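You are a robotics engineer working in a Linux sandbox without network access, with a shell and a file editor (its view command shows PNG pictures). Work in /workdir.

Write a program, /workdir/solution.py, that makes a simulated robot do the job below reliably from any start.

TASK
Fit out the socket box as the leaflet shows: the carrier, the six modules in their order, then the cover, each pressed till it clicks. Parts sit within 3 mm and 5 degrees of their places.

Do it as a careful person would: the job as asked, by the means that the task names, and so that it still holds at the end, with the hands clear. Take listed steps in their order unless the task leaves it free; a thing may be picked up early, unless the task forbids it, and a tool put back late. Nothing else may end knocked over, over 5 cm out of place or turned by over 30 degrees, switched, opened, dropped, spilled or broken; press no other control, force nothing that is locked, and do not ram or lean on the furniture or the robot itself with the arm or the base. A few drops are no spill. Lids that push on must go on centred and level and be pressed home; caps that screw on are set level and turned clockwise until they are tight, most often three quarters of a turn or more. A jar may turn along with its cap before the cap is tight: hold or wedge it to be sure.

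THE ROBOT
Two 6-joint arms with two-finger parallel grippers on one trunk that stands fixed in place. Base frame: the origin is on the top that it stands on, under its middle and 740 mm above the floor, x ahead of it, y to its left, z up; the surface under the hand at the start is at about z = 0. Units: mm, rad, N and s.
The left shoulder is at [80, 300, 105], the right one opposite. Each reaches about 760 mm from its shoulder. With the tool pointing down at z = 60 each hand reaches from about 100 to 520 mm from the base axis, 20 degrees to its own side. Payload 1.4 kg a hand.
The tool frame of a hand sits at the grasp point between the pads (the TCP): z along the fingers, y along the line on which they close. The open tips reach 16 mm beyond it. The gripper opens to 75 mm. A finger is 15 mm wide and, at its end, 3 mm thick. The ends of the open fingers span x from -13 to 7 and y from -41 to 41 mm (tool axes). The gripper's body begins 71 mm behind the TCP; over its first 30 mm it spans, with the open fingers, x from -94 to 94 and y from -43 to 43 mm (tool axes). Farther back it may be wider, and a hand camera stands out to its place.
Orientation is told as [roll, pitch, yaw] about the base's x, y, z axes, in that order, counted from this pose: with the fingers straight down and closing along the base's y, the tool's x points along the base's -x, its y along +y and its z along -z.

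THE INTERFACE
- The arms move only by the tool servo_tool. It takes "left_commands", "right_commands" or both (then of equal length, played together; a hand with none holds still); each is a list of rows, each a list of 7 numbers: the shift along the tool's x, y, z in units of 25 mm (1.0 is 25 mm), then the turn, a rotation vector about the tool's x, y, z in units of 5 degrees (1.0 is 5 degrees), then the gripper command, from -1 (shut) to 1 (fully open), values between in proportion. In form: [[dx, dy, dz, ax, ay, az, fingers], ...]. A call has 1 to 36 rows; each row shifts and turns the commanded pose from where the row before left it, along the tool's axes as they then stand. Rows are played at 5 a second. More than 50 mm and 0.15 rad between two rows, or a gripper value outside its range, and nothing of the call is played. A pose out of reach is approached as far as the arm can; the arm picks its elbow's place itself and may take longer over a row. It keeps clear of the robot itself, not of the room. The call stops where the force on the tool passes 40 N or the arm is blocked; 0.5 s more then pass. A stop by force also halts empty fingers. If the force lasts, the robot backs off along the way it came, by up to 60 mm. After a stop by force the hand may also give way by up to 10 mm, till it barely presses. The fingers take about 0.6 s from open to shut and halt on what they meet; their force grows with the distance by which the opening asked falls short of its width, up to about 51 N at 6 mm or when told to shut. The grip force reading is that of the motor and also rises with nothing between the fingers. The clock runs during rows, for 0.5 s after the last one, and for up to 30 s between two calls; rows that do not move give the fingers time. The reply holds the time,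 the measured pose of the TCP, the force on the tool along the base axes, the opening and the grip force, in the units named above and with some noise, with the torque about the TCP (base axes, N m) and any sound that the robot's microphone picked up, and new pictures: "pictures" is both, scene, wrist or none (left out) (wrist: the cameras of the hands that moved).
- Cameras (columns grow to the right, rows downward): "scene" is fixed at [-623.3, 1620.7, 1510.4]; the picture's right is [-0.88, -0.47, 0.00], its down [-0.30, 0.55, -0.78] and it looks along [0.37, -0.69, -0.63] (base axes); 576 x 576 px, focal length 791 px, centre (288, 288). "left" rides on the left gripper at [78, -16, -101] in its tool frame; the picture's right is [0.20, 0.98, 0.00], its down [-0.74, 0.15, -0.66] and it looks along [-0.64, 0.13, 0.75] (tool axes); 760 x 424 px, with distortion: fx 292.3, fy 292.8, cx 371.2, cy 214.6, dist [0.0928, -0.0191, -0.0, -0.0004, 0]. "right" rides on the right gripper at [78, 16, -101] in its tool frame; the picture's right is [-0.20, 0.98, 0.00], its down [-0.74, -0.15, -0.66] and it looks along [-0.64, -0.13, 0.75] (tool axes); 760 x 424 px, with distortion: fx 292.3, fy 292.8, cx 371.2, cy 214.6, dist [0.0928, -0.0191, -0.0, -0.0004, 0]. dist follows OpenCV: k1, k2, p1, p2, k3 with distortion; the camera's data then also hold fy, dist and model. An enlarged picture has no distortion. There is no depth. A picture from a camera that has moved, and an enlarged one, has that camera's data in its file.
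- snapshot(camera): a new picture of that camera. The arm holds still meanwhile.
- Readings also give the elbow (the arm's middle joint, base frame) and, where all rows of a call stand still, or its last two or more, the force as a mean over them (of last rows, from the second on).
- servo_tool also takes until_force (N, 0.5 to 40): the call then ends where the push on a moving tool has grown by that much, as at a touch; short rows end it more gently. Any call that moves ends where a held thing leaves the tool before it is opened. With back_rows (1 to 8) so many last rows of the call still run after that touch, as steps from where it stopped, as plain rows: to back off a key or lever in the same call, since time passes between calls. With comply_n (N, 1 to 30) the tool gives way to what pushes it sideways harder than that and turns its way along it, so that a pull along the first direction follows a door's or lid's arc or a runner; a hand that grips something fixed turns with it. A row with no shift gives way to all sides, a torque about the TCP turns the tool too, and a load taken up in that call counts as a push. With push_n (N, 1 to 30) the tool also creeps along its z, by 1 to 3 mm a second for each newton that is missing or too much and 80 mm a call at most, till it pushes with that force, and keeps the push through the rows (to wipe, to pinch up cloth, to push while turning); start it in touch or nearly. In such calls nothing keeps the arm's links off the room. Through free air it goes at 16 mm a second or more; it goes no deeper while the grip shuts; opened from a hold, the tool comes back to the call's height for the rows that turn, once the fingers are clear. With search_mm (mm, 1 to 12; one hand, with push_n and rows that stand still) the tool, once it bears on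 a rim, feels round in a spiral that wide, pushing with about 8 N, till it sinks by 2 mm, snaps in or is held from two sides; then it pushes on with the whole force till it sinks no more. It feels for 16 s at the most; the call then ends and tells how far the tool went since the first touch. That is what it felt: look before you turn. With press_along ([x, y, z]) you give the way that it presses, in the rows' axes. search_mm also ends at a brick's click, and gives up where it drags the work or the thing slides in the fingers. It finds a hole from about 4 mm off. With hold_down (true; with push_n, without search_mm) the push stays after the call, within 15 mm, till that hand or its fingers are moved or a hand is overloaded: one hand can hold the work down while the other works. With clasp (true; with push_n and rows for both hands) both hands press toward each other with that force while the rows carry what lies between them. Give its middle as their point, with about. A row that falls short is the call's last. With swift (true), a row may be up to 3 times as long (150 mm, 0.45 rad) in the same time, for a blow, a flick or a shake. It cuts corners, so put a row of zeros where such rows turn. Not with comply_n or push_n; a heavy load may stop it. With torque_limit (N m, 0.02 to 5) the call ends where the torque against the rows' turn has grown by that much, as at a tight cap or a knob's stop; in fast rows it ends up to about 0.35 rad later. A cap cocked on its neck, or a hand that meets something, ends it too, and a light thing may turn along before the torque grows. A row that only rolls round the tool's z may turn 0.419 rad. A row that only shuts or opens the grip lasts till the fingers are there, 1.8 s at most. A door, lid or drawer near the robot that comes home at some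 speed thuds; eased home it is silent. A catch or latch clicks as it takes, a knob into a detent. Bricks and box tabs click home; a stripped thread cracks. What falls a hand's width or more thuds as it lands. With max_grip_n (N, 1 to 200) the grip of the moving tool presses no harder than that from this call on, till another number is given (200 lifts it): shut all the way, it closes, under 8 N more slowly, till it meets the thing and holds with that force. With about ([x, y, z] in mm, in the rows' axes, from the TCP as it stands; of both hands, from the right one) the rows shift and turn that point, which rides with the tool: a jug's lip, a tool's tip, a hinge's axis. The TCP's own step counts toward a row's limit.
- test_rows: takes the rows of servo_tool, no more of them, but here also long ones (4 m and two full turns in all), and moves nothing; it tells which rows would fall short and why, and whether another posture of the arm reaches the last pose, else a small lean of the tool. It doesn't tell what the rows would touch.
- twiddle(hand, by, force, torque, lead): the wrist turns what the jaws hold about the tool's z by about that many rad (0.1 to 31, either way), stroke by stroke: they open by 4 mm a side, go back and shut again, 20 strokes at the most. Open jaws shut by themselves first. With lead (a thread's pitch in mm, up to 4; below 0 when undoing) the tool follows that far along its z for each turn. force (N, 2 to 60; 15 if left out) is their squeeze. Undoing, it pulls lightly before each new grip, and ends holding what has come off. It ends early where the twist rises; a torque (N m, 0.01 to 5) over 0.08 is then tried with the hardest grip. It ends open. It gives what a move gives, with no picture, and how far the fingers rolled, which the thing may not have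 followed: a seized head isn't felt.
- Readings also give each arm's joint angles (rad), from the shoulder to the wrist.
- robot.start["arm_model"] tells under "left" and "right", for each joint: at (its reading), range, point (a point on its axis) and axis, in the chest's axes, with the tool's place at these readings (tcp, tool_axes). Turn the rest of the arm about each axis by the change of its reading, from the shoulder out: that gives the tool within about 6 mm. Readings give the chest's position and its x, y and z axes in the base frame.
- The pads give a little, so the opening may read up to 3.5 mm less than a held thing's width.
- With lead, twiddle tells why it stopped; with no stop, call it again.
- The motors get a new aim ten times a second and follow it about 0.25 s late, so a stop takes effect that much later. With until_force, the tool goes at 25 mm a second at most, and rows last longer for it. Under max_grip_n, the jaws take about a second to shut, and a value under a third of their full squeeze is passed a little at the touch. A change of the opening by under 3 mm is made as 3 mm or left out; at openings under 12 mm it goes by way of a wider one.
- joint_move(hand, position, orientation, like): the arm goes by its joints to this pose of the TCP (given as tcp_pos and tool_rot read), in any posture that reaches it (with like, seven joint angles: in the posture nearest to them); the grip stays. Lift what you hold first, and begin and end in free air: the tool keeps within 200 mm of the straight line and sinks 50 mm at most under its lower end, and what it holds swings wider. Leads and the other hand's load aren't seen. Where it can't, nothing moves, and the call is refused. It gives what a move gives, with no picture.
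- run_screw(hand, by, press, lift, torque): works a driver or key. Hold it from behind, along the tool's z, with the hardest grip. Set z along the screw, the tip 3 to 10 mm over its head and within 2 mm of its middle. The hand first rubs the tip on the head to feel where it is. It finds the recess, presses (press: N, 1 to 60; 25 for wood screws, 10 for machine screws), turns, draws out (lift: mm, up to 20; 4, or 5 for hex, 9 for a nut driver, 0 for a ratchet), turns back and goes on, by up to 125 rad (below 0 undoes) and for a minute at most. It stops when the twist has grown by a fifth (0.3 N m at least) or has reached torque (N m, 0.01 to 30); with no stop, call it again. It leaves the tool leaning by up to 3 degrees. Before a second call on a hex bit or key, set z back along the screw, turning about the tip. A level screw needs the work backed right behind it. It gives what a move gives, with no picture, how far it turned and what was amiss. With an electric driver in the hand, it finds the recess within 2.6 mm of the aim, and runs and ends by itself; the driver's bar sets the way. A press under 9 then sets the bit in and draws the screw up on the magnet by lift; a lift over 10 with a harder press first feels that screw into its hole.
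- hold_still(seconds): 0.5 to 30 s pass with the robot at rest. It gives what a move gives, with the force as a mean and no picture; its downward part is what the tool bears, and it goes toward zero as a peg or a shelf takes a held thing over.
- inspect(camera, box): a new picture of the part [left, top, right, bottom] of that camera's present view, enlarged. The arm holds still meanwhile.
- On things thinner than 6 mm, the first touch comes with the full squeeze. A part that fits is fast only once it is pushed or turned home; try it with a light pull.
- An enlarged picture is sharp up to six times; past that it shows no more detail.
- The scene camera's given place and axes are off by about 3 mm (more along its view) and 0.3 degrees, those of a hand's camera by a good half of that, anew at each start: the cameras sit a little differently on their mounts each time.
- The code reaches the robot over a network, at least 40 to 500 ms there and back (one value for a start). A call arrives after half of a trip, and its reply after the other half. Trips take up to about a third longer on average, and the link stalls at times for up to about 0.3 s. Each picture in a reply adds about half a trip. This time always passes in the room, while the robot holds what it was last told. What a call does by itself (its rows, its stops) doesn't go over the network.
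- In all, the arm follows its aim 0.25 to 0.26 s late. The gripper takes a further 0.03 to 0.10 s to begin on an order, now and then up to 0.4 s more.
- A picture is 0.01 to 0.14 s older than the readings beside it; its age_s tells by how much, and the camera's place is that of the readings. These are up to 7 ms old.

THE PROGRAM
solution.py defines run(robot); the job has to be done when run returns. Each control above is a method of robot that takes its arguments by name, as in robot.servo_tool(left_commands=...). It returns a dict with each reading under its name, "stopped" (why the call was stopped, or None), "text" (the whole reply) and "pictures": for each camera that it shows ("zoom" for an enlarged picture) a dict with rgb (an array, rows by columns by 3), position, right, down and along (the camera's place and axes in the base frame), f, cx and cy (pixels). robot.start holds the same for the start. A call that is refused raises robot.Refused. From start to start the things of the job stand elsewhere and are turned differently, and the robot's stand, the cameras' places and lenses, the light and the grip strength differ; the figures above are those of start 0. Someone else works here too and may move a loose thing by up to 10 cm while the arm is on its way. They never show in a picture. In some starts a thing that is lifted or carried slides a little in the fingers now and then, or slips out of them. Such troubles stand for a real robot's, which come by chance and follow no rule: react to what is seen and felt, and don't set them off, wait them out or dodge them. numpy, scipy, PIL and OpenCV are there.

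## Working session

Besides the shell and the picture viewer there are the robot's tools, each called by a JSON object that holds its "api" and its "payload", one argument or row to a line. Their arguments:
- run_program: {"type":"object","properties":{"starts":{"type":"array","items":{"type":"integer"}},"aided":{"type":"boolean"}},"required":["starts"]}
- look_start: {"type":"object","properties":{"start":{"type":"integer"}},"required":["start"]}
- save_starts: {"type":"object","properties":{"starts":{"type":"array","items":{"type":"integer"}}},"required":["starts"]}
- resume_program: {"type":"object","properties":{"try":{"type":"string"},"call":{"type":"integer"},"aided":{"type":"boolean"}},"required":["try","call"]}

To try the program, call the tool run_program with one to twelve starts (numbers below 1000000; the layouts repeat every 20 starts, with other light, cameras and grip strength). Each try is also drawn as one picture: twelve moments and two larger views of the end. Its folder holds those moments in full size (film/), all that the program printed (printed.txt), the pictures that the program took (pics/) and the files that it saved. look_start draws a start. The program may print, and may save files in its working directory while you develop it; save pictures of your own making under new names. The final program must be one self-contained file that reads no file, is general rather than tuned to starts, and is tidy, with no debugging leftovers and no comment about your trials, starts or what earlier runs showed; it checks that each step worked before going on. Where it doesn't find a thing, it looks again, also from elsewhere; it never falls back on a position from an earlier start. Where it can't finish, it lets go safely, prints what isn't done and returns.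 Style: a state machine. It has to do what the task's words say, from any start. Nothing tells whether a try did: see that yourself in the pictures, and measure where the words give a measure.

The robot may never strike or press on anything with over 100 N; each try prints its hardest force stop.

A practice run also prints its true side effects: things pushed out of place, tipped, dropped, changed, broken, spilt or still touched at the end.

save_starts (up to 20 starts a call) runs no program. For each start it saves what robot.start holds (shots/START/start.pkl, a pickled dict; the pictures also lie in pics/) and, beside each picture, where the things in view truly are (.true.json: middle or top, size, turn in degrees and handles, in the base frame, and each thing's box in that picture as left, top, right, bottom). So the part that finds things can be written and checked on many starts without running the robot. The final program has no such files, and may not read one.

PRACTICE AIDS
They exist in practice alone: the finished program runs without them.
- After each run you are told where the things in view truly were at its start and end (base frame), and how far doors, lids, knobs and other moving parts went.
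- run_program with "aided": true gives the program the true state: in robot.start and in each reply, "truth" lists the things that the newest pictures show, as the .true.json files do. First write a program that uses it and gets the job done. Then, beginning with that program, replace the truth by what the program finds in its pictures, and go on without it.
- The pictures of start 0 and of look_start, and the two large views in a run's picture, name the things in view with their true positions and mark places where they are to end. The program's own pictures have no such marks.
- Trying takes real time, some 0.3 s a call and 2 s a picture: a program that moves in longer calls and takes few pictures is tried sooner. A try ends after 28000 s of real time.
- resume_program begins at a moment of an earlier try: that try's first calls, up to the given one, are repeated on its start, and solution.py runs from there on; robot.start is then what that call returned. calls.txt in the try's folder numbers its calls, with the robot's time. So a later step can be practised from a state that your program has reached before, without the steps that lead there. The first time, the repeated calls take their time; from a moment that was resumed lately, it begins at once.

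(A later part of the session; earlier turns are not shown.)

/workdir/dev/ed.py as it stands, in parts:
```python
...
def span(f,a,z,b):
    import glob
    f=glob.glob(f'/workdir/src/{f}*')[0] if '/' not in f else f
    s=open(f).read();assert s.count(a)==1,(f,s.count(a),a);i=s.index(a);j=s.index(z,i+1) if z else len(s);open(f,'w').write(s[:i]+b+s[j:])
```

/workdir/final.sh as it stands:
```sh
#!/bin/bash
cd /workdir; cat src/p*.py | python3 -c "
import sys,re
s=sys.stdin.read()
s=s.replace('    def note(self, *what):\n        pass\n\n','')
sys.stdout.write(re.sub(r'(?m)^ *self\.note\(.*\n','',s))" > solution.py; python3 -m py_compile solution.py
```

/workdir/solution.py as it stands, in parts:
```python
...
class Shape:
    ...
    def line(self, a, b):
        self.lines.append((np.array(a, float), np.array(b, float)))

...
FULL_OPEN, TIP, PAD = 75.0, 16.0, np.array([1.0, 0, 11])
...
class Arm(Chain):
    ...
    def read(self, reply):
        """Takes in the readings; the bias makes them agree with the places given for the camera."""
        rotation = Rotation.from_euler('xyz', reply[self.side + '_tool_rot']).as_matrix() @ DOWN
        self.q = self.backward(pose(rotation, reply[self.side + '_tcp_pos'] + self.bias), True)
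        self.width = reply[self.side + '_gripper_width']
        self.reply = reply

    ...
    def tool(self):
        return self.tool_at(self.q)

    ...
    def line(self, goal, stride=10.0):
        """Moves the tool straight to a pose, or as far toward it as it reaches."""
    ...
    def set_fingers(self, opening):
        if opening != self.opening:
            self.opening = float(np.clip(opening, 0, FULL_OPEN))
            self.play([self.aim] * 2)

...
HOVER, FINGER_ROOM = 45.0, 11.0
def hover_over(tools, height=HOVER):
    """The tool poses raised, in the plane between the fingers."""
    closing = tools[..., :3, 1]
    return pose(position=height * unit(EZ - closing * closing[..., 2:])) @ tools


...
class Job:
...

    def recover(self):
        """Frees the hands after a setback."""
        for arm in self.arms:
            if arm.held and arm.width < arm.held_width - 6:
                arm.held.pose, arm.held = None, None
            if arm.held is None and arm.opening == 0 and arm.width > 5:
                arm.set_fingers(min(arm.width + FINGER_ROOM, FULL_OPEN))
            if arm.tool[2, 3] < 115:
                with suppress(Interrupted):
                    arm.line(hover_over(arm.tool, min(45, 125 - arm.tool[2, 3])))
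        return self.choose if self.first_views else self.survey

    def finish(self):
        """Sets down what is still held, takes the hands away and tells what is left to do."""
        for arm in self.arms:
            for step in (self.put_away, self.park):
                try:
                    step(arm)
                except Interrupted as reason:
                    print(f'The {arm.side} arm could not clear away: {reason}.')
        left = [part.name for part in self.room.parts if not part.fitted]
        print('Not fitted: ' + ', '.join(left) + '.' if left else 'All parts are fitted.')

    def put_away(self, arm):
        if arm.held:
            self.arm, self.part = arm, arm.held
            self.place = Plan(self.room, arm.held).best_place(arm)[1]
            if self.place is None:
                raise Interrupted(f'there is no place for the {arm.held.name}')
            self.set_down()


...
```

```bash
cd /workdir; cat dev/hooks.py; cat dev/ed.py dev/ctx.sh; ls runs | tail -30
```

```text
import pickle as _pk,time as _tm,re as _re,copy as _cp
np.set_printoptions(precision=1,suppress=True,linewidth=190)
cv2.setNumThreads(1)
K6=np.array([1,1,1,57.3,57.3,57.3]);LOG=[];_T0=_tm.process_time();TR={};NC=[0];PL=[]
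def tilt_of(T):return np.arccos(np.clip(T[2,2],-1,1))
def say(*a):print(f'[{NC[0]} {_tm.process_time()-_T0:.0f}]',*a,file=_LF,flush=True)
_LF=open('log.txt','w')
def tname(n):return n.split()[-1] if n in('socket box','socket strip leaflet') else n.split()[1]+'board' if 'board' in n else n.split()[0]
def ttruth(r):return {tname(t['name']):t for t in r.get('truth') or []}
def keep(**k):LOG.append(k)
class Spy:
    def __init__(s,r):s.r=r;s.start=r.start;s.Refused=r.Refused;TR.update(ttruth(r.start))
    def __getattr__(s,n):
        if n[0]=='_':raise AttributeError(n)
        def call(**k):
            try:o=getattr(s.r,n)(**k)
            except s.Refused as e:say('REFUSED',n,e);raise
            NC[0]+=1;TR.update(ttruth(o))
            extra=[l for l in o['text'].split('\n') if not _re.match(r'(stops so far|time|left_|right_|chest|(left|right) joints allow)',l)]
            if 'leant' in o['text']:print(NC[0],'LEANT',' | '.join(extra)[:100])
            if n in('servo_tool','joint_move') and (extra or o['stopped']) or n=='test_rows' and 'short' in o['text']:say('TEXT',o['stopped'],' | '.join(extra)[:300])
            return o
        return call
def packview(v):
    d=dict(v.__dict__);d['screens']=[];d['arm']=v.arm and v.arm.side;d['image']=cv2.imencode('.jpg',np.clip(v.image,0,255).round().astype(np.uint8),[1,97,cv2.IMWRITE_JPEG_SAMPLING_FACTOR,cv2.IMWRITE_JPEG_SAMPLING_FACTOR_444])[1]
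    for k in('blocked','behind_fingers'):
        if d.get(k) is not None:d[k]=cv2.imencode('.png',d[k])[1]
    return d
def vs(part,P):
    t=TR.get(part.name.split()[0])
    return f"{carry(P,part.shape.centre)-t['centre']} tilt {tilt_of(P)/DEG:.0f}/{t['tilt']} yaw {(yaw_of(P)/DEG-t['yaw']+90)%180-90:.0f}" if t and P is not None else ''
def report(job):
    room=job.room
    for n,P,c in[('box',room.box,np.array([0,0,29.])),('leaflet',room.leaflet,np.array([0,0,133.]))]+[('moduleboard' if s.half[0]<120 else 'coverboard',P,s.centre) for P,s in room.boards]:
        t=TR.get(n)
        if t:say(n,carry(P,c)-t['centre'],f'yaw {(yaw_of(P)/DEG-t["yaw"]+180)%360-180:.1f}')
    say('missing',[p.name for p in room.parts if p.pose is None])
    for a in job.arms:say(a.side,a.calibration[:6]/DEG,a.calibration[9:15]*K6,a.calibration[15:]*K6)
def _note(job,tag,*w):
    arm=job.arm;room=job.room
    off=lambda:step_between(room.box@job.part.seat,arm.tool@inverse(arm.grasp))*K6
    if tag in('study','watch','hold','box'):
        part,m,P,views,guess=w[:5]
        keep(tag=tag,n=NC[0],part=part.name,m=m,P=P,guess=guess,views=[packview(v) for v in views],tool=arm and arm.tool,fitted=[p.fitted for p in room.parts],box=room.box,truth=dict(TR),width=arm and arm.width)
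        if P is None:return say(tag,part.name,'no view')
        d=step_between(guess,P,part.shape.centre if tag!='box' else part.seat[:3,3]+26*EZ)*K6
        say(tag,part.name.split()[0],f'{m:.2f}',*[f'{x:.2f}' for x in w[5:]],d if tag!='study' else '',vs(part,P) if tag in('study','watch') else f'inhand {carry(inverse(arm.tool)@P,part.shape.centre)} {(inverse(arm.tool)@P)[1,:3]*57.3}' if tag=='hold' else '')
    elif tag=='sight':
        if not w[0]:say('BADSIGHT',w[1].view.arm.side,f'{w[1].edges:.2f} {w[1].seen:.2f}');keep(tag='box',n=NC[0],part='carrier',m=w[1].edges,P=w[1].pose,guess=room.box,views=[packview(w[1].view)],fitted=[0]*8,truth=dict(TR))
    elif tag=='survey':keep(tag=tag,views=[packview(v) for v in w[0]],truth=dict(TR),parts=[p.pose for p in room.parts],box=room.box,leaflet=room.leaflet,cal=[a.calibration for a in job.arms]);report(job)
    elif tag=='choice':g=job.plan.grasps.poses[job.choice];say('CHOICE',job.part.name,arm.side,f'cost {w[0]:.1f} lean {np.arccos(-g[2,2])/DEG:.0f} tool tilt {np.arccos(-(job.part.pose@g)[2,2])/DEG:.0f} seat',job.plan.seating[job.arms.index(arm),job.choice])
    elif tag in('over','lowered','pushed'):say(tag,*w,off() if arm.held else '','F',arm.reply[arm.side+'_wrist_force'],'w',arm.width)
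    elif tag=='verify':say(tag,w[0]*K6,*w[1:])
    else:say(tag,*w)
Job.note=_note
_fp=Job.find_parts
def _find_parts(job,views):
    if job.first_views:keep(tag='search',n=NC[0],views=[packview(v) for v in views],truth=dict(TR),parts=[p.pose for p in job.room.parts],fitted=[p.fitted for p in job.room.parts],box=job.room.box)
    _fp(job,views)
Job.find_parts=_find_parts
def dump():_pk.dump(LOG,open('log.pkl','wb'))
def checkpoint(job,name):
    r=job.robot;job.robot=None;fv=job.first_views;job.first_views=1
    for a in job.arms:a.robot=None;a.reply={k:v for k,v in a.reply.items() if k!='pictures'};a.lens.image=None
    _pk.dump((job,name,NC[0],TR,r.start['pictures']['scene']),open(f'ck{NC[0]}.pkl','wb'));job.robot=r;job.first_views=fv
    for a in job.arms:a.robot=r
def restore(robot,path):
    job,name,NC[0],tr,scene=_pk.load(open(path,'rb'));TR.update(tr);job.robot=robot
    robot.start=dict(robot.start,pictures={'scene':scene})
    for a in job.arms:a.robot=robot
    return job,getattr(job,name)
def tr(job,part=None):
    job.robot.snapshot(camera=job.arm.side);t=TR[(part or job.part).name.split()[0]];b=TR['box']
    d=turns(2,-b['yaw']*DEG)@(np.array(t['centre'])-b['centre']);say('  TRUE',d[:2],t['foot_top_z'],'tilt',t['tilt'],'yaw',(t['yaw']-b['yaw']+90)%180-90,'box',b['centre'],b['yaw'])
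def judge(job):
    for cam in('scene',):job.robot.snapshot(camera=cam)
    if 'box' not in TR:return
    b=TR['box'];out=[]
    for p in job.room.parts:
        t=TR[p.name.split()[0]];d=turns(2,-b['yaw']*DEG)@(np.array(t['centre'])-b['centre'])-p.seat[:3,3]
        dz=t['foot_top_z'][0]-(52 if p.name=='carrier' else 58 if p.frame else 42);yaw=(t['yaw']-b['yaw']+90)%180-90
        if length(d[:2])>2.2 or abs(dz)>1.1 or abs(yaw)>2 or t['tilt']>2:out.append(f'{p.name} {d[:2]} {dz} yaw {yaw} tilt {t["tilt"]}')
    print('JUDGE',out or 'ok',''.join(str(int(p.fitted)) for p in job.room.parts),'states',CNT)
CNT={}
def loop(job,state,stop,n=80,fails=4):
    try:
        for k in range(n):
            say('==',state.__name__,job.part.name if job.part and state.__name__ in('verify','press') else '')
            if state.__name__ in('survey','search','set_down','approach','tap','pick'):CNT[state.__name__]=CNT.get(state.__name__,0)+1
            if job.first_views:checkpoint(job,state.__name__)
            try:state=state()
            except Interrupted as e:
                say('INTERRUPTED',e);print(NC[0],state.__name__,str(e)[:90]);fails-=1;state=job.recover if fails>0 else None
            if state is None or stop(job,state) or job.searches>=MOST_SEARCHES:break
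    finally:dump()
import sys as _sy,types as _ty
_m=_sy.modules['sol']=_ty.ModuleType('sol')
for _k,_v in list(globals().items()):
    if isinstance(_v,type) and _v.__module__=='<run_path>':_v.__module__='sol';setattr(_m,_k,_v)
def sub(f,a,b):
    import glob
    f=glob.glob(f'/workdir/src/{f}*')[0] if '/' not in f else f
    s=open(f).read();assert s.count(a)==1,(f,s.count(a),a);open(f,'w').write(s.replace(a,b))
def span(f,a,z,b):
    import glob
    f=glob.glob(f'/workdir/src/{f}*')[0] if '/' not in f else f
    s=open(f).read();assert s.count(a)==1,(f,s.count(a),a);i=s.index(a);j=s.index(z,i+1) if z else len(s);open(f,'w').write(s[:i]+b+s[j:])
#!/bin/bash
# ctx.sh RUN lo hi
awk -v lo=$2 -v hi=$3 '{n=substr($1,2)+0} n>=lo && n<=hi' /workdir/runs/$1/log.txt | sed 's/  */ /g; s/^\[\([0-9]*\) [0-9]*\]/\1/; s/\[ /[/g' | cut -c1-${4:-170}
033_start72
033_start73
033_start74
033_start75
033_start76
033_start78
034_start69
034_start77
034_start79
034_start80
034_start82
034_start83
034_start84
034_start85
034_start86
034_start87
034_start88
034_start89
035_start100
035_start81
035_start90
035_start91
035_start92
035_start93
035_start94
035_start95
035_start96
035_start97
035_start98
035_start99
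```

```bash
cd /workdir; cat > /tmp/e.py <<'E'
exec(open('/workdir/dev/ed.py').read())
span('p8','    def recover(self):','    def put_away','''    def recover(self):
        """Frees the hands after a setback."""
        for arm in self.arms:
            self.free_hand(arm)
        return self.choose if self.first_views else self.survey

    @staticmethod
    def free_hand(arm):
        """Notes a part that has slipped out, lets go of a grip that did not take, and raises the hand."""
        if arm.held and arm.width < arm.held_width - 6:
            arm.held.pose, arm.held = None, None
        if arm.held is None and arm.opening == 0 and arm.width > 5:
            arm.set_fingers(min(arm.width + FINGER_ROOM, FULL_OPEN))
        if arm.tool[2, 3] < 115:
            with suppress(Interrupted):
                arm.line(hover_over(arm.tool, min(45, 125 - arm.tool[2, 3])))

    def finish(self):
        """Sets down what is still held, takes the hands away and tells what is left to do."""
        for arm in self.arms:
            for step in (self.free_hand, self.put_away, self.park):
                try:
                    step(arm)
                except Interrupted as reason:
                    print(f'The {arm.side} arm could not clear away: {reason}.')
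        left = [part.name for part in self.room.parts if not part.fitted]
        print('Not fitted: ' + ', '.join(left) + '.' if left else 'All parts are fitted.')

''')
E
python3 /tmp/e.py; ./final.sh; wc solution.py; python3 -m pyflakes solution.py 2>&1 | head; cat src/p0*.py src/p1*.py
```

```text
  2195  13462 112278 solution.py
python3.13: No module named pyflakes
"""Fits out the socket box: the carrier, the six modules in the leaflet's order, the cover.

Things are found by fitting edge models to the pictures. The box serves as the target on
which both arms are calibrated. A planner picks grasps, and where needed stands a part up
or passes it to the other arm by way of the table. Each part is steered over its place by
the hand camera and pressed till it clicks. Units are mm and rad; poses are 4 x 4 matrices.
"""
import re
from contextlib import suppress
from copy import copy
from itertools import islice, product

import cv2
import numpy as np
from scipy.spatial import ConvexHull
from scipy.spatial.transform import Rotation

# ---------------------------------------------------------------- geometry

EX, EY, EZ = np.eye(3)
DEG = np.pi / 180
DOWN = np.diag([-1.0, 1.0, -1.0])
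CORNERS = np.array(list(product((-1.0, 1.0), repeat=3)))
QUARTER_TURN = np.array([[0.0, -1, 0, 0], [1, 0, 0, 0], [0, 0, 1, 0], [0, 0, 0, 1]])
HALF_TURN = QUARTER_TURN @ QUARTER_TURN


def turn(vector):
    return cv2.Rodrigues(np.asarray(vector, float))[0]


def turn_of(matrix):
    return Rotation.from_matrix(matrix[..., :3, :3]).as_rotvec()


def turns(axis, angles):
    """A stack of rotation matrices about the axis with that index."""
    i, j = (axis + 1) % 3, (axis + 2) % 3
    out = np.zeros(np.shape(angles) + (3, 3))
    out[..., axis, axis] = 1
    out[..., i, i] = out[..., j, j] = np.cos(angles)
    out[..., j, i] = np.sin(angles)
    out[..., i, j] = -out[..., j, i]
    return out


def pose(rotation=np.eye(3), position=(0, 0, 0)):
    lead = np.broadcast_shapes(np.shape(rotation)[:-2], np.shape(position)[:-1])
    out = np.zeros(lead + (4, 4))
    out[..., :3, :3], out[..., :3, 3], out[..., 3, 3] = rotation, position, 1
    return out


def shift(x=0.0, y=0.0, z=0.0):
    return pose(position=(x, y, z))


def flat_pose(x, y, z, yaw):
    return pose(turns(2, yaw), (x, y, z))


def inverse(T):
    back = np.swapaxes(T[..., :3, :3], -1, -2)
    return pose(back, -(back @ T[..., :3, 3:])[..., 0])


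def carry(T, points):
    """The points moved by a pose, or by each of a stack of poses."""
    offset = T[..., :3, 3] if np.ndim(points) == 1 else T[..., None, :3, 3]
    return points @ np.swapaxes(T[..., :3, :3], -1, -2) + offset


def nudged(T, step, centre=np.zeros(3)):
    """T shifted and turned by a step in its own axes, about a point of its own."""
    rotation = turn(step[3:])
    return T @ pose(rotation, step[:3] + centre - rotation @ centre)


def step_between(A, B, centre=np.zeros(3)):
    """The step that nudges A to B."""
    D = inverse(A) @ B
    return np.concatenate([carry(D, centre) - centre, turn_of(D)], -1)


def length(vectors):
    return np.linalg.norm(vectors, axis=-1)


def unit(vectors):
    return vectors / np.maximum(length(vectors), 1e-9)[..., None]


def yaw_of(T):
    return np.arctan2(T[1, 0], T[0, 0])


# ---------------------------------------------------------------- shapes of the things

class Shape:
    """Edges to fit, blocks that hide them or can be hit, and spots of a known paint."""

    def __init__(self):
        self.lines, self.blocks, self.spots = [], [], []

    def line(self, a, b):
        self.lines.append((np.array(a, float), np.array(b, float)))

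    def loop(self, points):
        for a, b in zip(points, np.roll(points, 1, axis=0)):
            self.line(a, b)

    def rect(self, a, b, z, x=0.0, y=0.0):
        self.loop([(x + i * a, y + j * b, z) for i, j in ((1, 1), (-1, 1), (-1, -1), (1, -1))])

    def circle(self, radius, z, x=0.0, y=0.0, sides=24):
        angles = np.arange(sides) * 2 * np.pi / sides
        radius /= np.cos(np.pi / sides)
        self.loop([(x + radius * np.cos(t), y + radius * np.sin(t), z) for t in angles])

    def posts(self, a, b, low, high, inset=0.0):
        for i, j in product((1, -1), repeat=2):
            self.line((i * (a - inset), j * (b - inset), low), (i * a, j * b, high))

    def block(self, a, b, low, high, x=0.0, y=0.0):
        self.blocks.append((x, y, (low + high) / 2, a, b, (high - low) / 2))

    def ring(self, a, b, inner_a, inner_b, low, high):
        for side in (1, -1):
            self.block(a, (b - inner_b) / 2, low, high, y=side * (b + inner_b) / 2)
            self.block((a - inner_a) / 2, b, low, high, x=side * (a + inner_a) / 2)

    def paint(self, colour, xs, ys, zs):
        self.spots += [(colour, point) for point in product(xs, ys, zs)]

    def add(self, other, offset):
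        self.lines += [(a + offset, b + offset) for a, b in other.lines]
        self.blocks += [(*(block[:3] + offset), *block[3:]) for block in other.solid]

    def finish(self, spacing):
        counts = [max(1, int(length(b - a) / spacing)) for a, b in self.lines]
        self.points = np.array([a + (b - a) * (k + 0.5) / n
                                for (a, b), n in zip(self.lines, counts) for k in range(n)])
        self.tangents = np.repeat([unit(b - a) for a, b in self.lines], counts, axis=0)
        self.solid = np.array(self.blocks)
        low = (self.solid[:, :3] - self.solid[:, 3:]).min(0)
        high = (self.solid[:, :3] + self.solid[:, 3:]).max(0)
        self.centre, self.half = (low + high) / 2, (high - low) / 2
        self.radius = length(self.half)
        self.corners = self.centre + CORNERS * self.half
        self.spot_paints = np.array([PAINTS.index(c) for c, _ in self.spots], int)
        self.spot_points = np.array([p for _, p in self.spots], float).reshape(-1, 3)
        return self

    def hulls(self, placed):
        return [carry(placed, block[:3] + CORNERS * block[3:]) for block in self.solid]

    def hides(self, points, eye):
        """Which of the points lie behind a block, seen from the eye."""
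        rays = unit(eye - points)
        rays = np.where(np.abs(rays) < 1e-9, 1e-9, rays)[:, None]
        middle = (self.solid[:, :3] - points[:, None]) / rays
        reach = (self.solid[:, 3:] - 0.02) / np.abs(rays)
        enter, leave = (middle - reach).max(2), (middle + reach).min(2)
        return (leave > np.maximum(enter, 0) + 0.25).any(1)


PAINTS = ['dark', 'white', 'red', 'yellow', 'green', 'blue', 'orange']
RIM, PLATE_TOP, CARRIER_TOP, COVER_TOP, BOARD_TOP = 58.0, 21.5, 14.0, 19.0, 9.0
CAP_FOOT, CAP_TOP, CAP_HALF, BOWL_FLOOR, PITCH = 24.7, 38.0, 22.5, 26.0, 23.5
SHEET = pose(turns(0, 60 * DEG), (0, -96, 2))


def box_shape():
    s = Shape()
    s.block(139.4, 59.4, 3, PLATE_TOP)
    s.rect(139.4, 59.4, PLATE_TOP)
    s.rect(139.4, 59.4, 3)
    s.posts(139.4, 59.4, 3, PLATE_TOP)
    s.ring(105, 30, 95.5, 25, PLATE_TOP, RIM)
    s.rect(105, 30, RIM)
    s.rect(95.5, 25, RIM)
    s.rect(105, 30, PLATE_TOP)
    s.posts(105, 30, PLATE_TOP, RIM)
    for y in (2.4, 4.7, -2.4, -4.7):
        s.line((-95.5, y, RIM - 15.75), (95.5, y, RIM - 15.75))
    s.rect(35.4, 8.15, PLATE_TOP, y=-44.75)
    s.paint('orange', (-110, -116, -122), (-3, 3), (44,))
    return s.finish(4)


def carrier_shape():
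    s, flange = Shape(), 5.7
    s.ring(98.5, 25.9, 92.1, 21.5, flange, CARRIER_TOP)
    s.ring(94, 23, 92.1, 21.5, 0, flange)
    for rect in ((98.5, 25.9, CARRIER_TOP), (98.5, 25.9, flange), (92.1, 21.5, CARRIER_TOP), (92.1, 21.5, 0), (94, 23, 0)):
        s.rect(*rect)
    s.posts(98.5, 25.9, flange, CARRIER_TOP)
    for x in np.arange(-2, 3) * PITCH:
        s.block(1.05, 21.5, flange, CARRIER_TOP, x=x)
        for side, z in product((1.05, -1.05), (flange, CARRIER_TOP)):
            s.line((x + side, -21.5, z), (x + side, 21.5, z))
        s.paint('dark', (x,), (-12, 0, 12), (CARRIER_TOP,))
    s.paint('dark', np.linspace(-90, 90, 10), (-23.7, 23.7), (CARRIER_TOP,))
    s.paint('dark', (-95, 95), (-12, 0, 12), (CARRIER_TOP,))
    return s.finish(3)


def cover_shape():
    s = Shape()
    s.ring(105, 30, 93.6, 23.4, 11, COVER_TOP)
    s.ring(105, 30, 100, 27, 0, 11)
    for rect in ((105, 30, COVER_TOP), (105, 30, 0), (93.6, 23.4, COVER_TOP), (93.6, 23.4, 11), (100, 27, 0)):
        s.rect(*rect)
    s.posts(105, 30, 0, COVER_TOP)
    s.paint('white', np.linspace(-95, 95, 10), (-26.5, 26.5), (COVER_TOP,))
    s.paint('white', (-99, 99), (-14, 0, 14), (COVER_TOP,))
    return s.finish(3)


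def module_shape(colour, half):
    """A coloured cap on a dark body with a bevelled foot, and what its kind has on top."""
    s, bevel, inset, brim = Shape(), 2.25, 1.5, 37.75
    a, b, body_a, body_b = half - 0.27, CAP_HALF - 0.25, half - 1.8, 20.5
    s.block(a, b, CAP_FOOT, brim)
    s.rect(a, b, CAP_FOOT)
    s.rect(a, b, brim)
    s.posts(a, b, CAP_FOOT, brim)
    s.block(body_a, body_b, bevel, CAP_FOOT)
    s.rect(body_a, body_b, bevel)
    s.posts(body_a, body_b, bevel, CAP_FOOT)
    s.block(body_a - inset, body_b - inset, 0, bevel)
    s.rect(body_a - inset, body_b - inset, 0)
    s.posts(body_a, body_b, 0, bevel, inset)
    if half == CAP_HALF:
        s.circle(18.75, CAP_TOP)
    elif colour == 'dark':
        s.block(8.8, 18.95, brim, 39.9)
        s.rect(8.8, 18.95, 39.9)
        s.rect(4.1, 1.6, 40.4)
    elif colour == 'yellow':
        for y in (9, -9):
            s.rect(6.6, 2.8, 38.15, y=y)
    elif colour == 'green':
        s.block(7.7, 13.05, brim, 39.3)
        s.rect(7.7, 13.05, 39.3)
    else:
        s.block(5.5, 5.5, brim, 44)
        s.circle(8, 42.7, sides=12)
        s.circle(6.5, 44.2, sides=12)
    across, along = np.array([-0.5, 0.5]) * a, (-14, 0, 14)
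    s.paint(colour, (-a, a), along, (30, 34))
    s.paint(colour, across, (-b, b), (32,))
    s.paint(colour, (-0.8 * a, 0.8 * a), (-18, 18), (40 if colour == 'dark' else CAP_TOP,))
    s.paint('dark', (-body_a, body_a), along, (7, 15))
    s.paint('dark', across, (-body_b, body_b), (11,))
    s.paint('dark', across, (-10, 10), (0,))
    return s.finish(2.5)


def board_shape(a, b):
    s = Shape()
    s.block(a, b, 0, BOARD_TOP)
    s.rect(a, b, BOARD_TOP)
    s.rect(a, b, 0)
    return s.finish(6)


def leaflet_shape():
    """The sheet's outline, its panels and the drawing from above, on the leaning stand."""
    s = Shape()
    s.block(210, 96, -2, -1)
    sheet = Shape()
    sheet.rect(210, 152.5, 0, y=152.5)
    sheet.rect(45.5, 19.7, 0, 151.5, 63)
    for u in (-100.3, 0, 100.3):
        sheet.line((u, 7, 0), (u, 272, 0))
    for t in (140, 272):
        sheet.line((-200, t, 0), (200, t, 0))
    s.lines = [(carry(SHEET, a), carry(SHEET, b)) for a, b in sheet.lines]
    return s.finish(6)


class Part:
    """A part to fit: its shape, its seat in the box, and where it was last seen."""

    def __init__(self, name, shape, paint, seat, mouth, entry):
        """The part enters its place at the mouth's height over the seat, and clears all at the entry's.

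        It sinks to the snug height without force. A module gives the one before it a berth.
        """
        self.name, self.shape, self.paint = name, shape, paint
        self.seat, self.mouth, self.entry = seat, mouth, entry
        self.frame = shape.half[0] > 50
        self.socket = not self.frame and shape.half[0] > 20
        self.snug = 4.0 if self.frame else 6.0 if self.socket else 10.5
        self.berth = 0.0 if self.frame or paint == 'white' else 0.6
        self.pose, self.in_doubt, self.lifted, self.fitted = None, False, False, False
        self.failed_grasps, self.shunned, self.doubts, self.moves, self.jams, self.pin_evidence = [], [], 0, 0, 0, 0

    @property
    def middle(self):
        return carry(self.pose, self.shape.centre)

    def attitudes(self, leaning):
        """The ways a module can lie on a flat top, or also lean on something, in every direction."""
        rests = [(np.eye(3), np.pi / 2 if self.socket else np.pi), (turns(0, np.pi), np.pi)]
        for axis in (1,) if self.socket else (1, 0):
            tilts = (85,) if not leaning else (20, 45, 65, 85, 105) if axis else (20, 85)
            rests += [(turns(axis, tilt * DEG), 2 * np.pi) for tilt in tilts]
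        return [turns(2, yaw) @ rest for rest, span in rests for yaw in np.arange(0, span - 0.01, 11.25 * DEG)]

    def block(self, placed):
        """The block that the part takes up at a pose."""
        return placed @ shift(*self.shape.centre), self.shape.half

    def balls(self):
        """Balls (x, y, z, radius) that roughly fill the part."""
        centre, half = self.shape.centre, self.shape.half
        radius = min(half.min(), 13)
        steps = [np.linspace(radius - h, h - radius, int(np.ceil(h / radius - 0.2))) for h in half]
        return np.array([(*(centre + offset), radius + 1) for offset in product(*steps)])


def parts_in_order():
    """The parts as the leaflet orders them; the box's x runs from the gland to the far end."""
    modules = [('white socket', 'white', -70), ('black rocker', 'dark', -35.25), ('yellow charger', 'yellow', -11.75),
               ('green pilot light', 'green', 11.75), ('blue dimmer', 'blue', 35.25), ('red socket', 'red', 70)]
    return [Part('carrier', carrier_shape(), 'dark', shift(z=RIM - 6), 6, 30),
            *(Part(name, module_shape(paint, 22.5 if 'socket' in name else 11.25), paint, shift(x, 0, 41.5), 24.5, 46)
              for name, paint, x in modules),
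            Part('cover', cover_shape(), 'white', shift(z=RIM), 9, 36)]
```

{"api": "run_program", "payload": {
  "starts": [101,102,103,104,105,106,107,108,109,110,111,112]
}}

```text
start 101: the program ran to its end; ended at 935 s after 583 calls; force stops 0; side effects: none; picture: runs/036_start101/film.png
truly, at the start (base frame, mm): socket box middle [315.0, 24.0, 29.0], turned -130.0 degrees; carrier frame middle [238.0, 281.0, 16.0], turned 144.0 degrees; white power socket middle [400.0, -332.0, 28.0], turned 165.0 degrees; black rocker module middle [229.0, -170.0, 20.0], turned 163.0 degrees; yellow charger module middle [293.0, -194.0, 20.0], turned 120.0 degrees; green pilot light middle [380.0, -195.0, 29.0], turned -90.0 degrees; blue dimmer module middle [336.0, -291.0, 20.0], turned 12.0 degrees; red power socket middle [254.0, -275.0, 28.0], turned 135.0 degrees; cover frame middle [439.0, 385.0, 19.0], turned 54.0 degrees; socket cover board middle [333.0, 322.0, 5.0], turned -93.0 degrees; socket module board middle [330.0, -270.0, 5.0], turned -90.0 degrees; socket strip leaflet middle [574.0, 39.0, 133.0], turned -88.0 degrees
truly, at the end (base frame, mm): socket box middle [315.0, 24.0, 29.0], turned -130.0 degrees; carrier frame middle [315.0, 24.0, 59.0], turned -130.0 degrees; white power socket middle [360.0, 77.0, 61.0], turned -130.0 degrees; black rocker module middle [338.0, 51.0, 62.0], turned -130.0 degrees; yellow charger module middle [322.0, 33.0, 61.0], turned -130.0 degrees; green pilot light middle [307.0, 15.0, 62.0], turned -130.0 degrees; blue dimmer module middle [292.0, -3.0, 64.0], turned -130.0 degrees; red power socket middle [270.0, -30.0, 61.0], turned -130.0 degrees; cover frame middle [315.0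, 24.0, 68.0], turned 50.0 degrees; socket cover board middle [333.0, 322.0, 5.0], turned -93.0 degrees; socket module board middle [330.0, -270.0, 5.0], turned -90.0 degrees
All parts are fitted.

start 102: the program ran to its end; ended at 1090 s after 567 calls; force stops 0; side effects: none; picture: runs/036_start102/film.png
truly, at the start (base frame, mm): socket box middle [279.0, 11.0, 29.0], turned 176.0 degrees; carrier frame middle [225.0, 257.0, 16.0], turned 7.0 degrees; white power socket middle [387.0, -310.0, 28.0], turned 7.0 degrees; yellow charger module middle [243.0, -358.0, 20.0], turned 164.0 degrees; green pilot light middle [316.0, -182.0, 20.0], turned -116.0 degrees; blue dimmer module middle [442.0, -196.0, 17.0], turned 0.0 degrees; red power socket middle [259.0, -279.0, 28.0], turned 61.0 degrees; cover frame middle [406.0, 422.0, 19.0], turned 54.0 degrees; socket module board middle [330.0, -270.0, 5.0], turned -90.0 degrees; socket cover board middle [325.0, 340.0, 5.0], turned -89.0 degrees; socket strip leaflet middle [570.0, 20.0, 133.0], turned -90.0 degrees
truly, at the end (base frame, mm): socket box middle [279.0, 11.0, 29.0], turned 176.0 degrees; carrier frame middle [279.0, 11.0, 59.0], turned -3.0 degrees; white power socket middle [349.0, 7.0, 61.0], turned -4.0 degrees; black rocker module middle [314.0, 9.0, 62.0], turned 176.0 degrees; yellow charger module middle [291.0, 11.0, 61.0], turned -4.0 degrees; green pilot light middle [267.0, 12.0, 62.0], turned 177.0 degrees; blue dimmer module middle [244.0, 13.0, 64.0], turned -4.0 degrees; red power socket middle [209.0, 16.0, 61.0], turned 176.0 degrees; cover frame middle [279.0, 11.0, 68.0], turned -3.0 degrees; socket cover board middle [325.0, 340.0, 5.0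], turned -89.0 degrees; socket module board middle [330.0, -270.0, 5.0], turned -90.0 degrees
All parts are fitted.

start 103: the program ran to its end; ended at 989 s after 561 calls; force stops 0; side effects: none; picture: runs/036_start103/film.png
truly, at the start (base frame, mm): socket box middle [278.0, -32.0, 29.0], turned 2.0 degrees; carrier frame middle [267.0, 339.0, 16.0], turned 109.0 degrees; white power socket middle [383.0, -428.0, 26.0], turned 147.0 degrees; black rocker module middle [381.0, -213.0, 20.0], turned 38.0 degrees; yellow charger module middle [293.0, -399.0, 20.0], turned -20.0 degrees; green pilot light middle [431.0, -276.0, 17.0], turned 2.0 degrees; blue dimmer module middle [432.0, -343.0, 17.0], turned 2.0 degrees; red power socket middle [332.0, -317.0, 28.0], turned 106.0 degrees; cover frame middle [437.0, 319.0, 19.0], turned -140.0 degrees; socket cover board middle [341.0, 296.0, 5.0], turned -90.0 degrees; socket module board middle [320.0, -309.0, 5.0], turned -88.0 degrees; socket strip leaflet middle [570.0, -30.0, 133.0], turned -90.0 degrees
truly, at the end (base frame, mm): socket box middle [278.0, -32.0, 29.0], turned 2.0 degrees; carrier frame middle [278.0, -32.0, 59.0], turned -178.0 degrees; white power socket middle [208.0, -34.0, 61.0], turned -178.0 degrees; black rocker module middle [243.0, -33.0, 62.0], turned -178.0 degrees; yellow charger module middle [267.0, -32.0, 61.0], turned -178.0 degrees; green pilot light middle [290.0, -31.0, 62.0], turned -178.0 degrees; blue dimmer module middle [314.0, -31.0, 64.0], turned -178.0 degrees; red power socket middle [348.0, -29.0, 61.0], turned -178.0 degrees; cover frame middle [278.0, -32.0, 68.0], turned -178.0 degrees; socket module board middle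 [320.0, -309.0, 5.0], turned -88.0 degrees; socket cover board middle [341.0, 296.0, 5.0], turned -90.0 degrees
All parts are fitted.

start 104: the program ran to its end; ended at 897 s after 576 calls; force stops 1, the hardest at 40 N; side effects: none; picture: runs/036_start104/film.png
truly, at the start (base frame, mm): socket box middle [315.0, 17.0, 29.0], turned 60.0 degrees; carrier frame middle [248.0, 306.0, 16.0], turned -112.0 degrees; white power socket middle [390.0, -208.0, 28.0], turned -18.0 degrees; black rocker module middle [219.0, -382.0, 16.0], turned -180.0 degrees; yellow charger module middle [280.0, -340.0, 28.0], turned -90.0 degrees; green pilot light middle [347.0, -289.0, 20.0], turned -87.0 degrees; blue dimmer module middle [245.0, -191.0, 20.0], turned -125.0 degrees; red power socket middle [254.0, -286.0, 28.0], turned -18.0 degrees; cover frame middle [424.0, 391.0, 19.0], turned 75.0 degrees; socket cover board middle [332.0, 327.0, 5.0], turned -95.0 degrees; socket module board middle [330.0, -270.0, 5.0], turned -90.0 degrees; socket strip leaflet middle [576.0, 11.0, 133.0], turned -90.0 degrees
truly, at the end (base frame, mm): socket box middle [315.0, 17.0, 29.0], turned 60.0 degrees; carrier frame middle [315.0, 17.0, 59.0], turned -120.0 degrees; white power socket middle [280.0, -44.0, 61.0], turned 60.0 degrees; black rocker module middle [297.0, -14.0, 62.0], turned -120.0 degrees; yellow charger module middle [309.0, 7.0, 61.0], turned 60.0 degrees; green pilot light middle [321.0, 27.0, 62.0], turned -120.0 degrees; blue dimmer module middle [332.0, 47.0, 64.0], turned -120.0 degrees; red power socket middle [350.0, 77.0, 61.0], turned 60.0 degrees; cover frame middle [315.0, 17.0, 68.0], turned 60.0 degrees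; socket cover board middle [332.0, 327.0, 5.0], turned -95.0 degrees; socket module board middle [330.0, -270.0, 5.0], turned -90.0 degrees
All parts are fitted.

start 105: the program ran to its end; ended at 1187 s after 656 calls; force stops 0; side effects: none; picture: runs/036_start105/film.png
truly, at the start (base frame, mm): socket box middle [267.0, 134.0, 29.0], turned -176.0 degrees; carrier frame middle [253.0, 432.0, 16.0], turned 52.0 degrees; white power socket middle [343.0, -325.0, 28.0], turned 104.0 degrees; black rocker module middle [284.0, -147.0, 20.0], turned -129.0 degrees; yellow charger module middle [428.0, -279.0, 16.0], turned 16.0 degrees; green pilot light middle [228.0, -116.0, 20.0], turned 164.0 degrees; blue dimmer module middle [351.0, -99.0, 17.0], turned 92.0 degrees; red power socket middle [262.0, -289.0, 28.0], turned 146.0 degrees; cover frame middle [438.0, 412.0, 19.0], turned -53.0 degrees; socket cover board middle [329.0, 386.0, 5.0], turned -92.0 degrees; socket module board middle [314.0, -221.0, 5.0], turned -88.0 degrees; socket strip leaflet middle [564.0, -20.0, 133.0], turned -90.0 degrees
truly, at the end (base frame, mm): socket box middle [267.0, 134.0, 29.0], turned -176.0 degrees; carrier frame middle [267.0, 134.0, 59.0], turned 4.0 degrees; white power socket middle [337.0, 139.0, 61.0], turned -176.0 degrees; black rocker module middle [302.0, 136.0, 62.0], turned -176.0 degrees; yellow charger module middle [279.0, 135.0, 61.0], turned -175.0 degrees; green pilot light middle [256.0, 132.0, 62.0], turned 4.0 degrees; blue dimmer module middle [232.0, 131.0, 64.0], turned 4.0 degrees; red power socket middle [198.0, 128.0, 61.0], turned -176.0 degrees; cover frame middle [267.0, 134.0, 68.0], turned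 -176.0 degrees; socket cover board middle [329.0, 386.0, 5.0], turned -92.0 degrees; socket module board middle [314.0, -221.0, 5.0], turned -88.0 degrees
All parts are fitted.

start 106: the program ran to its end; ended at 1160 s after 628 calls; force stops 0; side effects: none; picture: runs/036_start106/film.png
truly, at the start (base frame, mm): socket box middle [286.0, 192.0, 29.0], turned -10.0 degrees; carrier frame middle [239.0, 449.0, 16.0], turned 3.0 degrees; white power socket middle [380.0, -140.0, 28.0], turned -90.0 degrees; black rocker module middle [423.0, -66.0, 20.0], turned 99.0 degrees; yellow charger module middle [294.0, -187.0, 18.0], turned -105.0 degrees; green pilot light middle [359.0, -11.0, 20.0], turned -70.0 degrees; blue dimmer module middle [368.0, 51.0, 15.0], turned 90.0 degrees; red power socket middle [311.0, -75.0, 28.0], turned -69.0 degrees; cover frame middle [250.0, 609.0, 19.0], turned 112.0 degrees; socket strip leaflet middle [574.0, 159.0, 133.0], turned -87.0 degrees; socket module board middle [330.0, -70.0, 5.0], turned -90.0 degrees; socket cover board middle [325.0, 543.0, 5.0], turned -85.0 degrees
truly, at the end (base frame, mm): socket box middle [286.0, 192.0, 29.0], turned -10.0 degrees; carrier frame middle [286.0, 192.0, 59.0], turned -10.0 degrees; white power socket middle [217.0, 204.0, 61.0], turned -10.0 degrees; black rocker module middle [251.0, 198.0, 62.0], turned 170.0 degrees; yellow charger module middle [275.0, 194.0, 61.0], turned 170.0 degrees; green pilot light middle [298.0, 190.0, 62.0], turned 170.0 degrees; blue dimmer module middle [321.0, 186.0, 64.0], turned 170.0 degrees; red power socket middle [355.0, 180.0, 61.0], turned -10.0 degrees; cover frame middle [286.0, 192.0, 68.0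], turned -10.0 degrees; socket cover board middle [325.0, 543.0, 5.0], turned -85.0 degrees
Setback in pick: stopped in row 10 (left hand): the held thing left the tool; the commanded pose is now the measured one.
All parts are fitted.

start 107: the program ran to its end; ended at 928 s after 555 calls; force stops 0; side effects: none; picture: runs/036_start107/film.png
truly, at the start (base frame, mm): socket box middle [297.0, -65.0, 29.0], turned -16.0 degrees; carrier frame middle [267.0, 238.0, 16.0], turned -88.0 degrees; white power socket middle [435.0, -401.0, 25.0], turned 10.0 degrees; black rocker module middle [261.0, -260.0, 19.0], turned 76.0 degrees; yellow charger module middle [229.0, -453.0, 20.0], turned -58.0 degrees; green pilot light middle [396.0, -481.0, 20.0], turned -67.0 degrees; blue dimmer module middle [304.0, -472.0, 20.0], turned -88.0 degrees; red power socket middle [353.0, -381.0, 28.0], turned 119.0 degrees; cover frame middle [436.0, 257.0, 18.0], turned 148.0 degrees; socket cover board middle [319.0, 240.0, 5.0], turned -88.0 degrees; socket module board middle [322.0, -378.0, 5.0], turned -94.0 degrees; socket strip leaflet middle [569.0, -76.0, 133.0], turned -92.0 degrees
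truly, at the end (base frame, mm): socket box middle [297.0, -65.0, 29.0], turned -16.0 degrees; carrier frame middle [297.0, -65.0, 59.0], turned -16.0 degrees; white power socket middle [230.0, -45.0, 61.0], turned -16.0 degrees; black rocker module middle [263.0, -55.0, 62.0], turned 164.0 degrees; yellow charger module middle [285.0, -62.0, 61.0], turned 164.0 degrees; green pilot light middle [308.0, -69.0, 62.0], turned 164.0 degrees; blue dimmer module middle [331.0, -75.0, 64.0], turned 164.0 degrees; red power socket middle [364.0, -85.0, 61.0], turned 164.0 degrees; cover frame middle [297.0, -65.0, 68.0], turned 164.0 degrees; socket module board middle [322.0, -378.0, 5.0], turned -94.0 degrees; socket cover board middle [319.0, 240.0, 5.0], turned -88.0 degrees
All parts are fitted.

start 108: the program ran to its end; ended at 1111 s after 563 calls; force stops 0; side effects: none; picture: runs/036_start108/film.png
truly, at the start (base frame, mm): socket box middle [296.0, -37.0, 29.0], turned -132.0 degrees; carrier frame middle [246.0, 291.0, 16.0], turned 75.0 degrees; white power socket middle [201.0, -428.0, 24.0], turned 175.0 degrees; black rocker module middle [327.0, -380.0, 20.0], turned 11.0 degrees; yellow charger module middle [395.0, -267.0, 20.0], turned -125.0 degrees; green pilot light middle [258.0, -255.0, 20.0], turned -50.0 degrees; blue dimmer module middle [404.0, -375.0, 20.0], turned 88.0 degrees; red power socket middle [264.0, -353.0, 28.0], turned -167.0 degrees; cover frame middle [381.0, 298.0, 19.0], turned -92.0 degrees; socket cover board middle [329.0, 300.0, 5.0], turned -92.0 degrees; socket module board middle [322.0, -323.0, 5.0], turned -91.0 degrees; socket strip leaflet middle [574.0, -99.0, 133.0], turned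 -85.0 degrees
truly, at the end (base frame, mm): socket box middle [296.0, -37.0, 29.0], turned -132.0 degrees; carrier frame middle [296.0, -37.0, 59.0], turned 48.0 degrees; white power socket middle [342.0, 15.0, 61.0], turned -132.0 degrees; black rocker module middle [319.0, -11.0, 62.0], turned -132.0 degrees; yellow charger module middle [304.0, -28.0, 61.0], turned -131.0 degrees; green pilot light middle [288.0, -46.0, 63.0], turned -131.0 degrees; blue dimmer module middle [272.0, -63.0, 64.0], turned -131.0 degrees; red power socket middle [249.0, -89.0, 61.0], turned -132.0 degrees; cover frame middle [296.0, -37.0, 68.0], turned -132.0 degrees; socket module board middle [322.0, -323.0, 5.0], turned -91.0 degrees; socket cover board middle [329.0, 300.0, 5.0], turned -92.0 degrees
All parts are fitted.

start 109: the program ran to its end; ended at 943 s after 552 calls; force stops 0; side effects: none; picture: runs/036_start109/film.png
truly, at the start (base frame, mm): socket box middle [293.0, 83.0, 29.0], turned -93.0 degrees; carrier frame middle [161.0, 301.0, 13.0], turned -91.0 degrees; white power socket middle [365.0, -318.0, 28.0], turned 166.0 degrees; black rocker module middle [271.0, -116.0, 20.0], turned 102.0 degrees; yellow charger module middle [380.0, -192.0, 20.0], turned 37.0 degrees; green pilot light middle [269.0, -213.0, 20.0], turned 85.0 degrees; blue dimmer module middle [180.0, -108.0, 17.0], turned 177.0 degrees; red power socket middle [190.0, -186.0, 28.0], turned 178.0 degrees; cover frame middle [394.0, 423.0, 18.0], turned -23.0 degrees; socket module board middle [286.0, -212.0, 5.0], turned -93.0 degrees; socket cover board middle [275.0, 377.0, 5.0], turned -92.0 degrees; socket strip leaflet middle [525.0, 77.0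, 133.0], turned -92.0 degrees
truly, at the end (base frame, mm): socket box middle [293.0, 83.0, 29.0], turned -93.0 degrees; carrier frame middle [293.0, 83.0, 59.0], turned -93.0 degrees; white power socket middle [297.0, 153.0, 61.0], turned -93.0 degrees; black rocker module middle [295.0, 118.0, 62.0], turned -93.0 degrees; yellow charger module middle [294.0, 94.0, 61.0], turned -93.0 degrees; green pilot light middle [293.0, 71.0, 62.0], turned -93.0 degrees; blue dimmer module middle [292.0, 47.0, 64.0], turned -93.0 degrees; red power socket middle [290.0, 13.0, 61.0], turned -93.0 degrees; cover frame middle [293.0, 83.0, 68.0], turned -93.0 degrees; socket cover board middle [275.0, 377.0, 5.0], turned -92.0 degrees; socket module board middle [286.0, -212.0, 5.0], turned -93.0 degrees
All parts are fitted.

start 110: the program ran to its end; ended at 1101 s after 530 calls; force stops 1, the hardest at 40 N; side effects: none; picture: runs/036_start110/film.png
truly, at the start (base frame, mm): socket box middle [304.0, -31.0, 29.0], turned -8.0 degrees; carrier frame middle [228.0, 200.0, 16.0], turned -177.0 degrees; white power socket middle [226.0, -247.0, 28.0], turned -75.0 degrees; black rocker module middle [312.0, -377.0, 20.0], turned -143.0 degrees; yellow charger module middle [268.0, -436.0, 20.0], turned -13.0 degrees; green pilot light middle [436.0, -337.0, 17.0], turned 2.0 degrees; blue dimmer module middle [346.0, -287.0, 20.0], turned 78.0 degrees; red power socket middle [213.0, -333.0, 25.0], turned -78.0 degrees; cover frame middle [344.0, 401.0, 19.0], turned -98.0 degrees; socket cover board middle [321.0, 309.0, 5.0], turned -83.0 degrees; socket module board middle [326.0, -321.0, 5.0], turned -85.0 degrees; socket strip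 leaflet middle [564.0, -80.0, 133.0], turned -90.0 degrees
truly, at the end (base frame, mm): socket box middle [304.0, -31.0, 29.0], turned -8.0 degrees; carrier frame middle [304.0, -31.0, 59.0], turned 172.0 degrees; white power socket middle [234.0, -21.0, 61.0], turned -8.0 degrees; black rocker module middle [269.0, -26.0, 62.0], turned 171.0 degrees; yellow charger module middle [292.0, -30.0, 61.0], turned 172.0 degrees; green pilot light middle [315.0, -33.0, 62.0], turned 172.0 degrees; blue dimmer module middle [338.0, -37.0, 64.0], turned 172.0 degrees; red power socket middle [373.0, -42.0, 61.0], turned -8.0 degrees; cover frame middle [304.0, -31.0, 68.0], turned 172.0 degrees; socket module board middle [326.0, -321.0, 5.0], turned -85.0 degrees; socket cover board middle [321.0, 309.0, 5.0], turned -83.0 degrees
All parts are fitted.

start 111: the program ran to its end; ended at 1177 s after 601 calls; force stops 0; side effects: none; picture: runs/036_start111/film.png
truly, at the start (base frame, mm): socket box middle [283.0, 165.0, 29.0], turned -172.0 degrees; carrier frame middle [279.0, 538.0, 16.0], turned -85.0 degrees; white power socket middle [329.0, -166.0, 28.0], turned -4.0 degrees; black rocker module middle [238.0, 41.0, 20.0], turned 89.0 degrees; yellow charger module middle [229.0, -154.0, 20.0], turned -55.0 degrees; green pilot light middle [260.0, -6.0, 20.0], turned 93.0 degrees; blue dimmer module middle [397.0, -130.0, 20.0], turned -10.0 degrees; red power socket middle [417.0, -15.0, 28.0], turned -33.0 degrees; cover frame middle [398.0, 602.0, 17.0], turned -81.0 degrees; socket strip leaflet middle [576.0, 210.0, 133.0], turned -87.0 degrees; socket cover board middle [318.0, 502.0, 5.0], turned -80.0 degrees; socket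 module board middle [323.0, -70.0, 5.0], turned -95.0 degrees
truly, at the end (base frame, mm): socket box middle [283.0, 165.0, 29.0], turned -172.0 degrees; carrier frame middle [283.0, 165.0, 59.0], turned -172.0 degrees; white power socket middle [352.0, 175.0, 61.0], turned 7.0 degrees; black rocker module middle [318.0, 170.0, 62.0], turned -172.0 degrees; yellow charger module middle [294.0, 167.0, 61.0], turned -173.0 degrees; green pilot light middle [271.0, 164.0, 62.0], turned -172.0 degrees; blue dimmer module middle [247.0, 161.0, 65.0], turned -172.0 degrees; red power socket middle [213.0, 156.0, 61.0], turned 8.0 degrees; cover frame middle [283.0, 165.0, 68.0], turned 8.0 degrees; socket cover board middle [318.0, 502.0, 5.0], turned -80.0 degrees
Setback in pick: the blue dimmer is not as it was.
All parts are fitted.

start 112: the program ran to its end; ended at 1092 s after 593 calls; force stops 0; side effects: none; picture: runs/036_start112/film.png
truly, at the start (base frame, mm): socket box middle [294.0, 161.0, 29.0], turned -175.0 degrees; carrier frame middle [219.0, 474.0, 14.0], turned 97.0 degrees; white power socket middle [449.0, -149.0, 25.0], turned -177.0 degrees; black rocker module middle [328.0, 32.0, 20.0], turned -120.0 degrees; yellow charger module middle [267.0, -188.0, 18.0], turned -82.0 degrees; green pilot light middle [426.0, -26.0, 20.0], turned -129.0 degrees; blue dimmer module middle [259.0, -122.0, 20.0], turned -118.0 degrees; red power socket middle [288.0, -68.0, 28.0], turned -92.0 degrees; cover frame middle [391.0, 621.0, 19.0], turned -43.0 degrees; socket strip leaflet middle [571.0, 262.0, 133.0], turned -88.0 degrees; socket module board middle [338.0, -73.0, 5.0], turned -92.0 degrees; socket cover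 board middle [321.0, 543.0, 5.0], turned -86.0 degrees
truly, at the end (base frame, mm): socket box middle [294.0, 161.0, 29.0], turned -175.0 degrees; carrier frame middle [294.0, 161.0, 59.0], turned 5.0 degrees; white power socket middle [364.0, 167.0, 61.0], turned 5.0 degrees; black rocker module middle [329.0, 164.0, 62.0], turned -175.0 degrees; yellow charger module middle [306.0, 162.0, 61.0], turned -175.0 degrees; green pilot light middle [283.0, 160.0, 63.0], turned -175.0 degrees; blue dimmer module middle [259.0, 158.0, 64.0], turned -175.0 degrees; red power socket middle [224.0, 155.0, 61.0], turned 5.0 degrees; cover frame middle [294.0, 161.0, 68.0], turned -175.0 degrees; socket cover board middle [321.0, 543.0, 5.0], turned -86.0 degrees
All parts are fitted.
```

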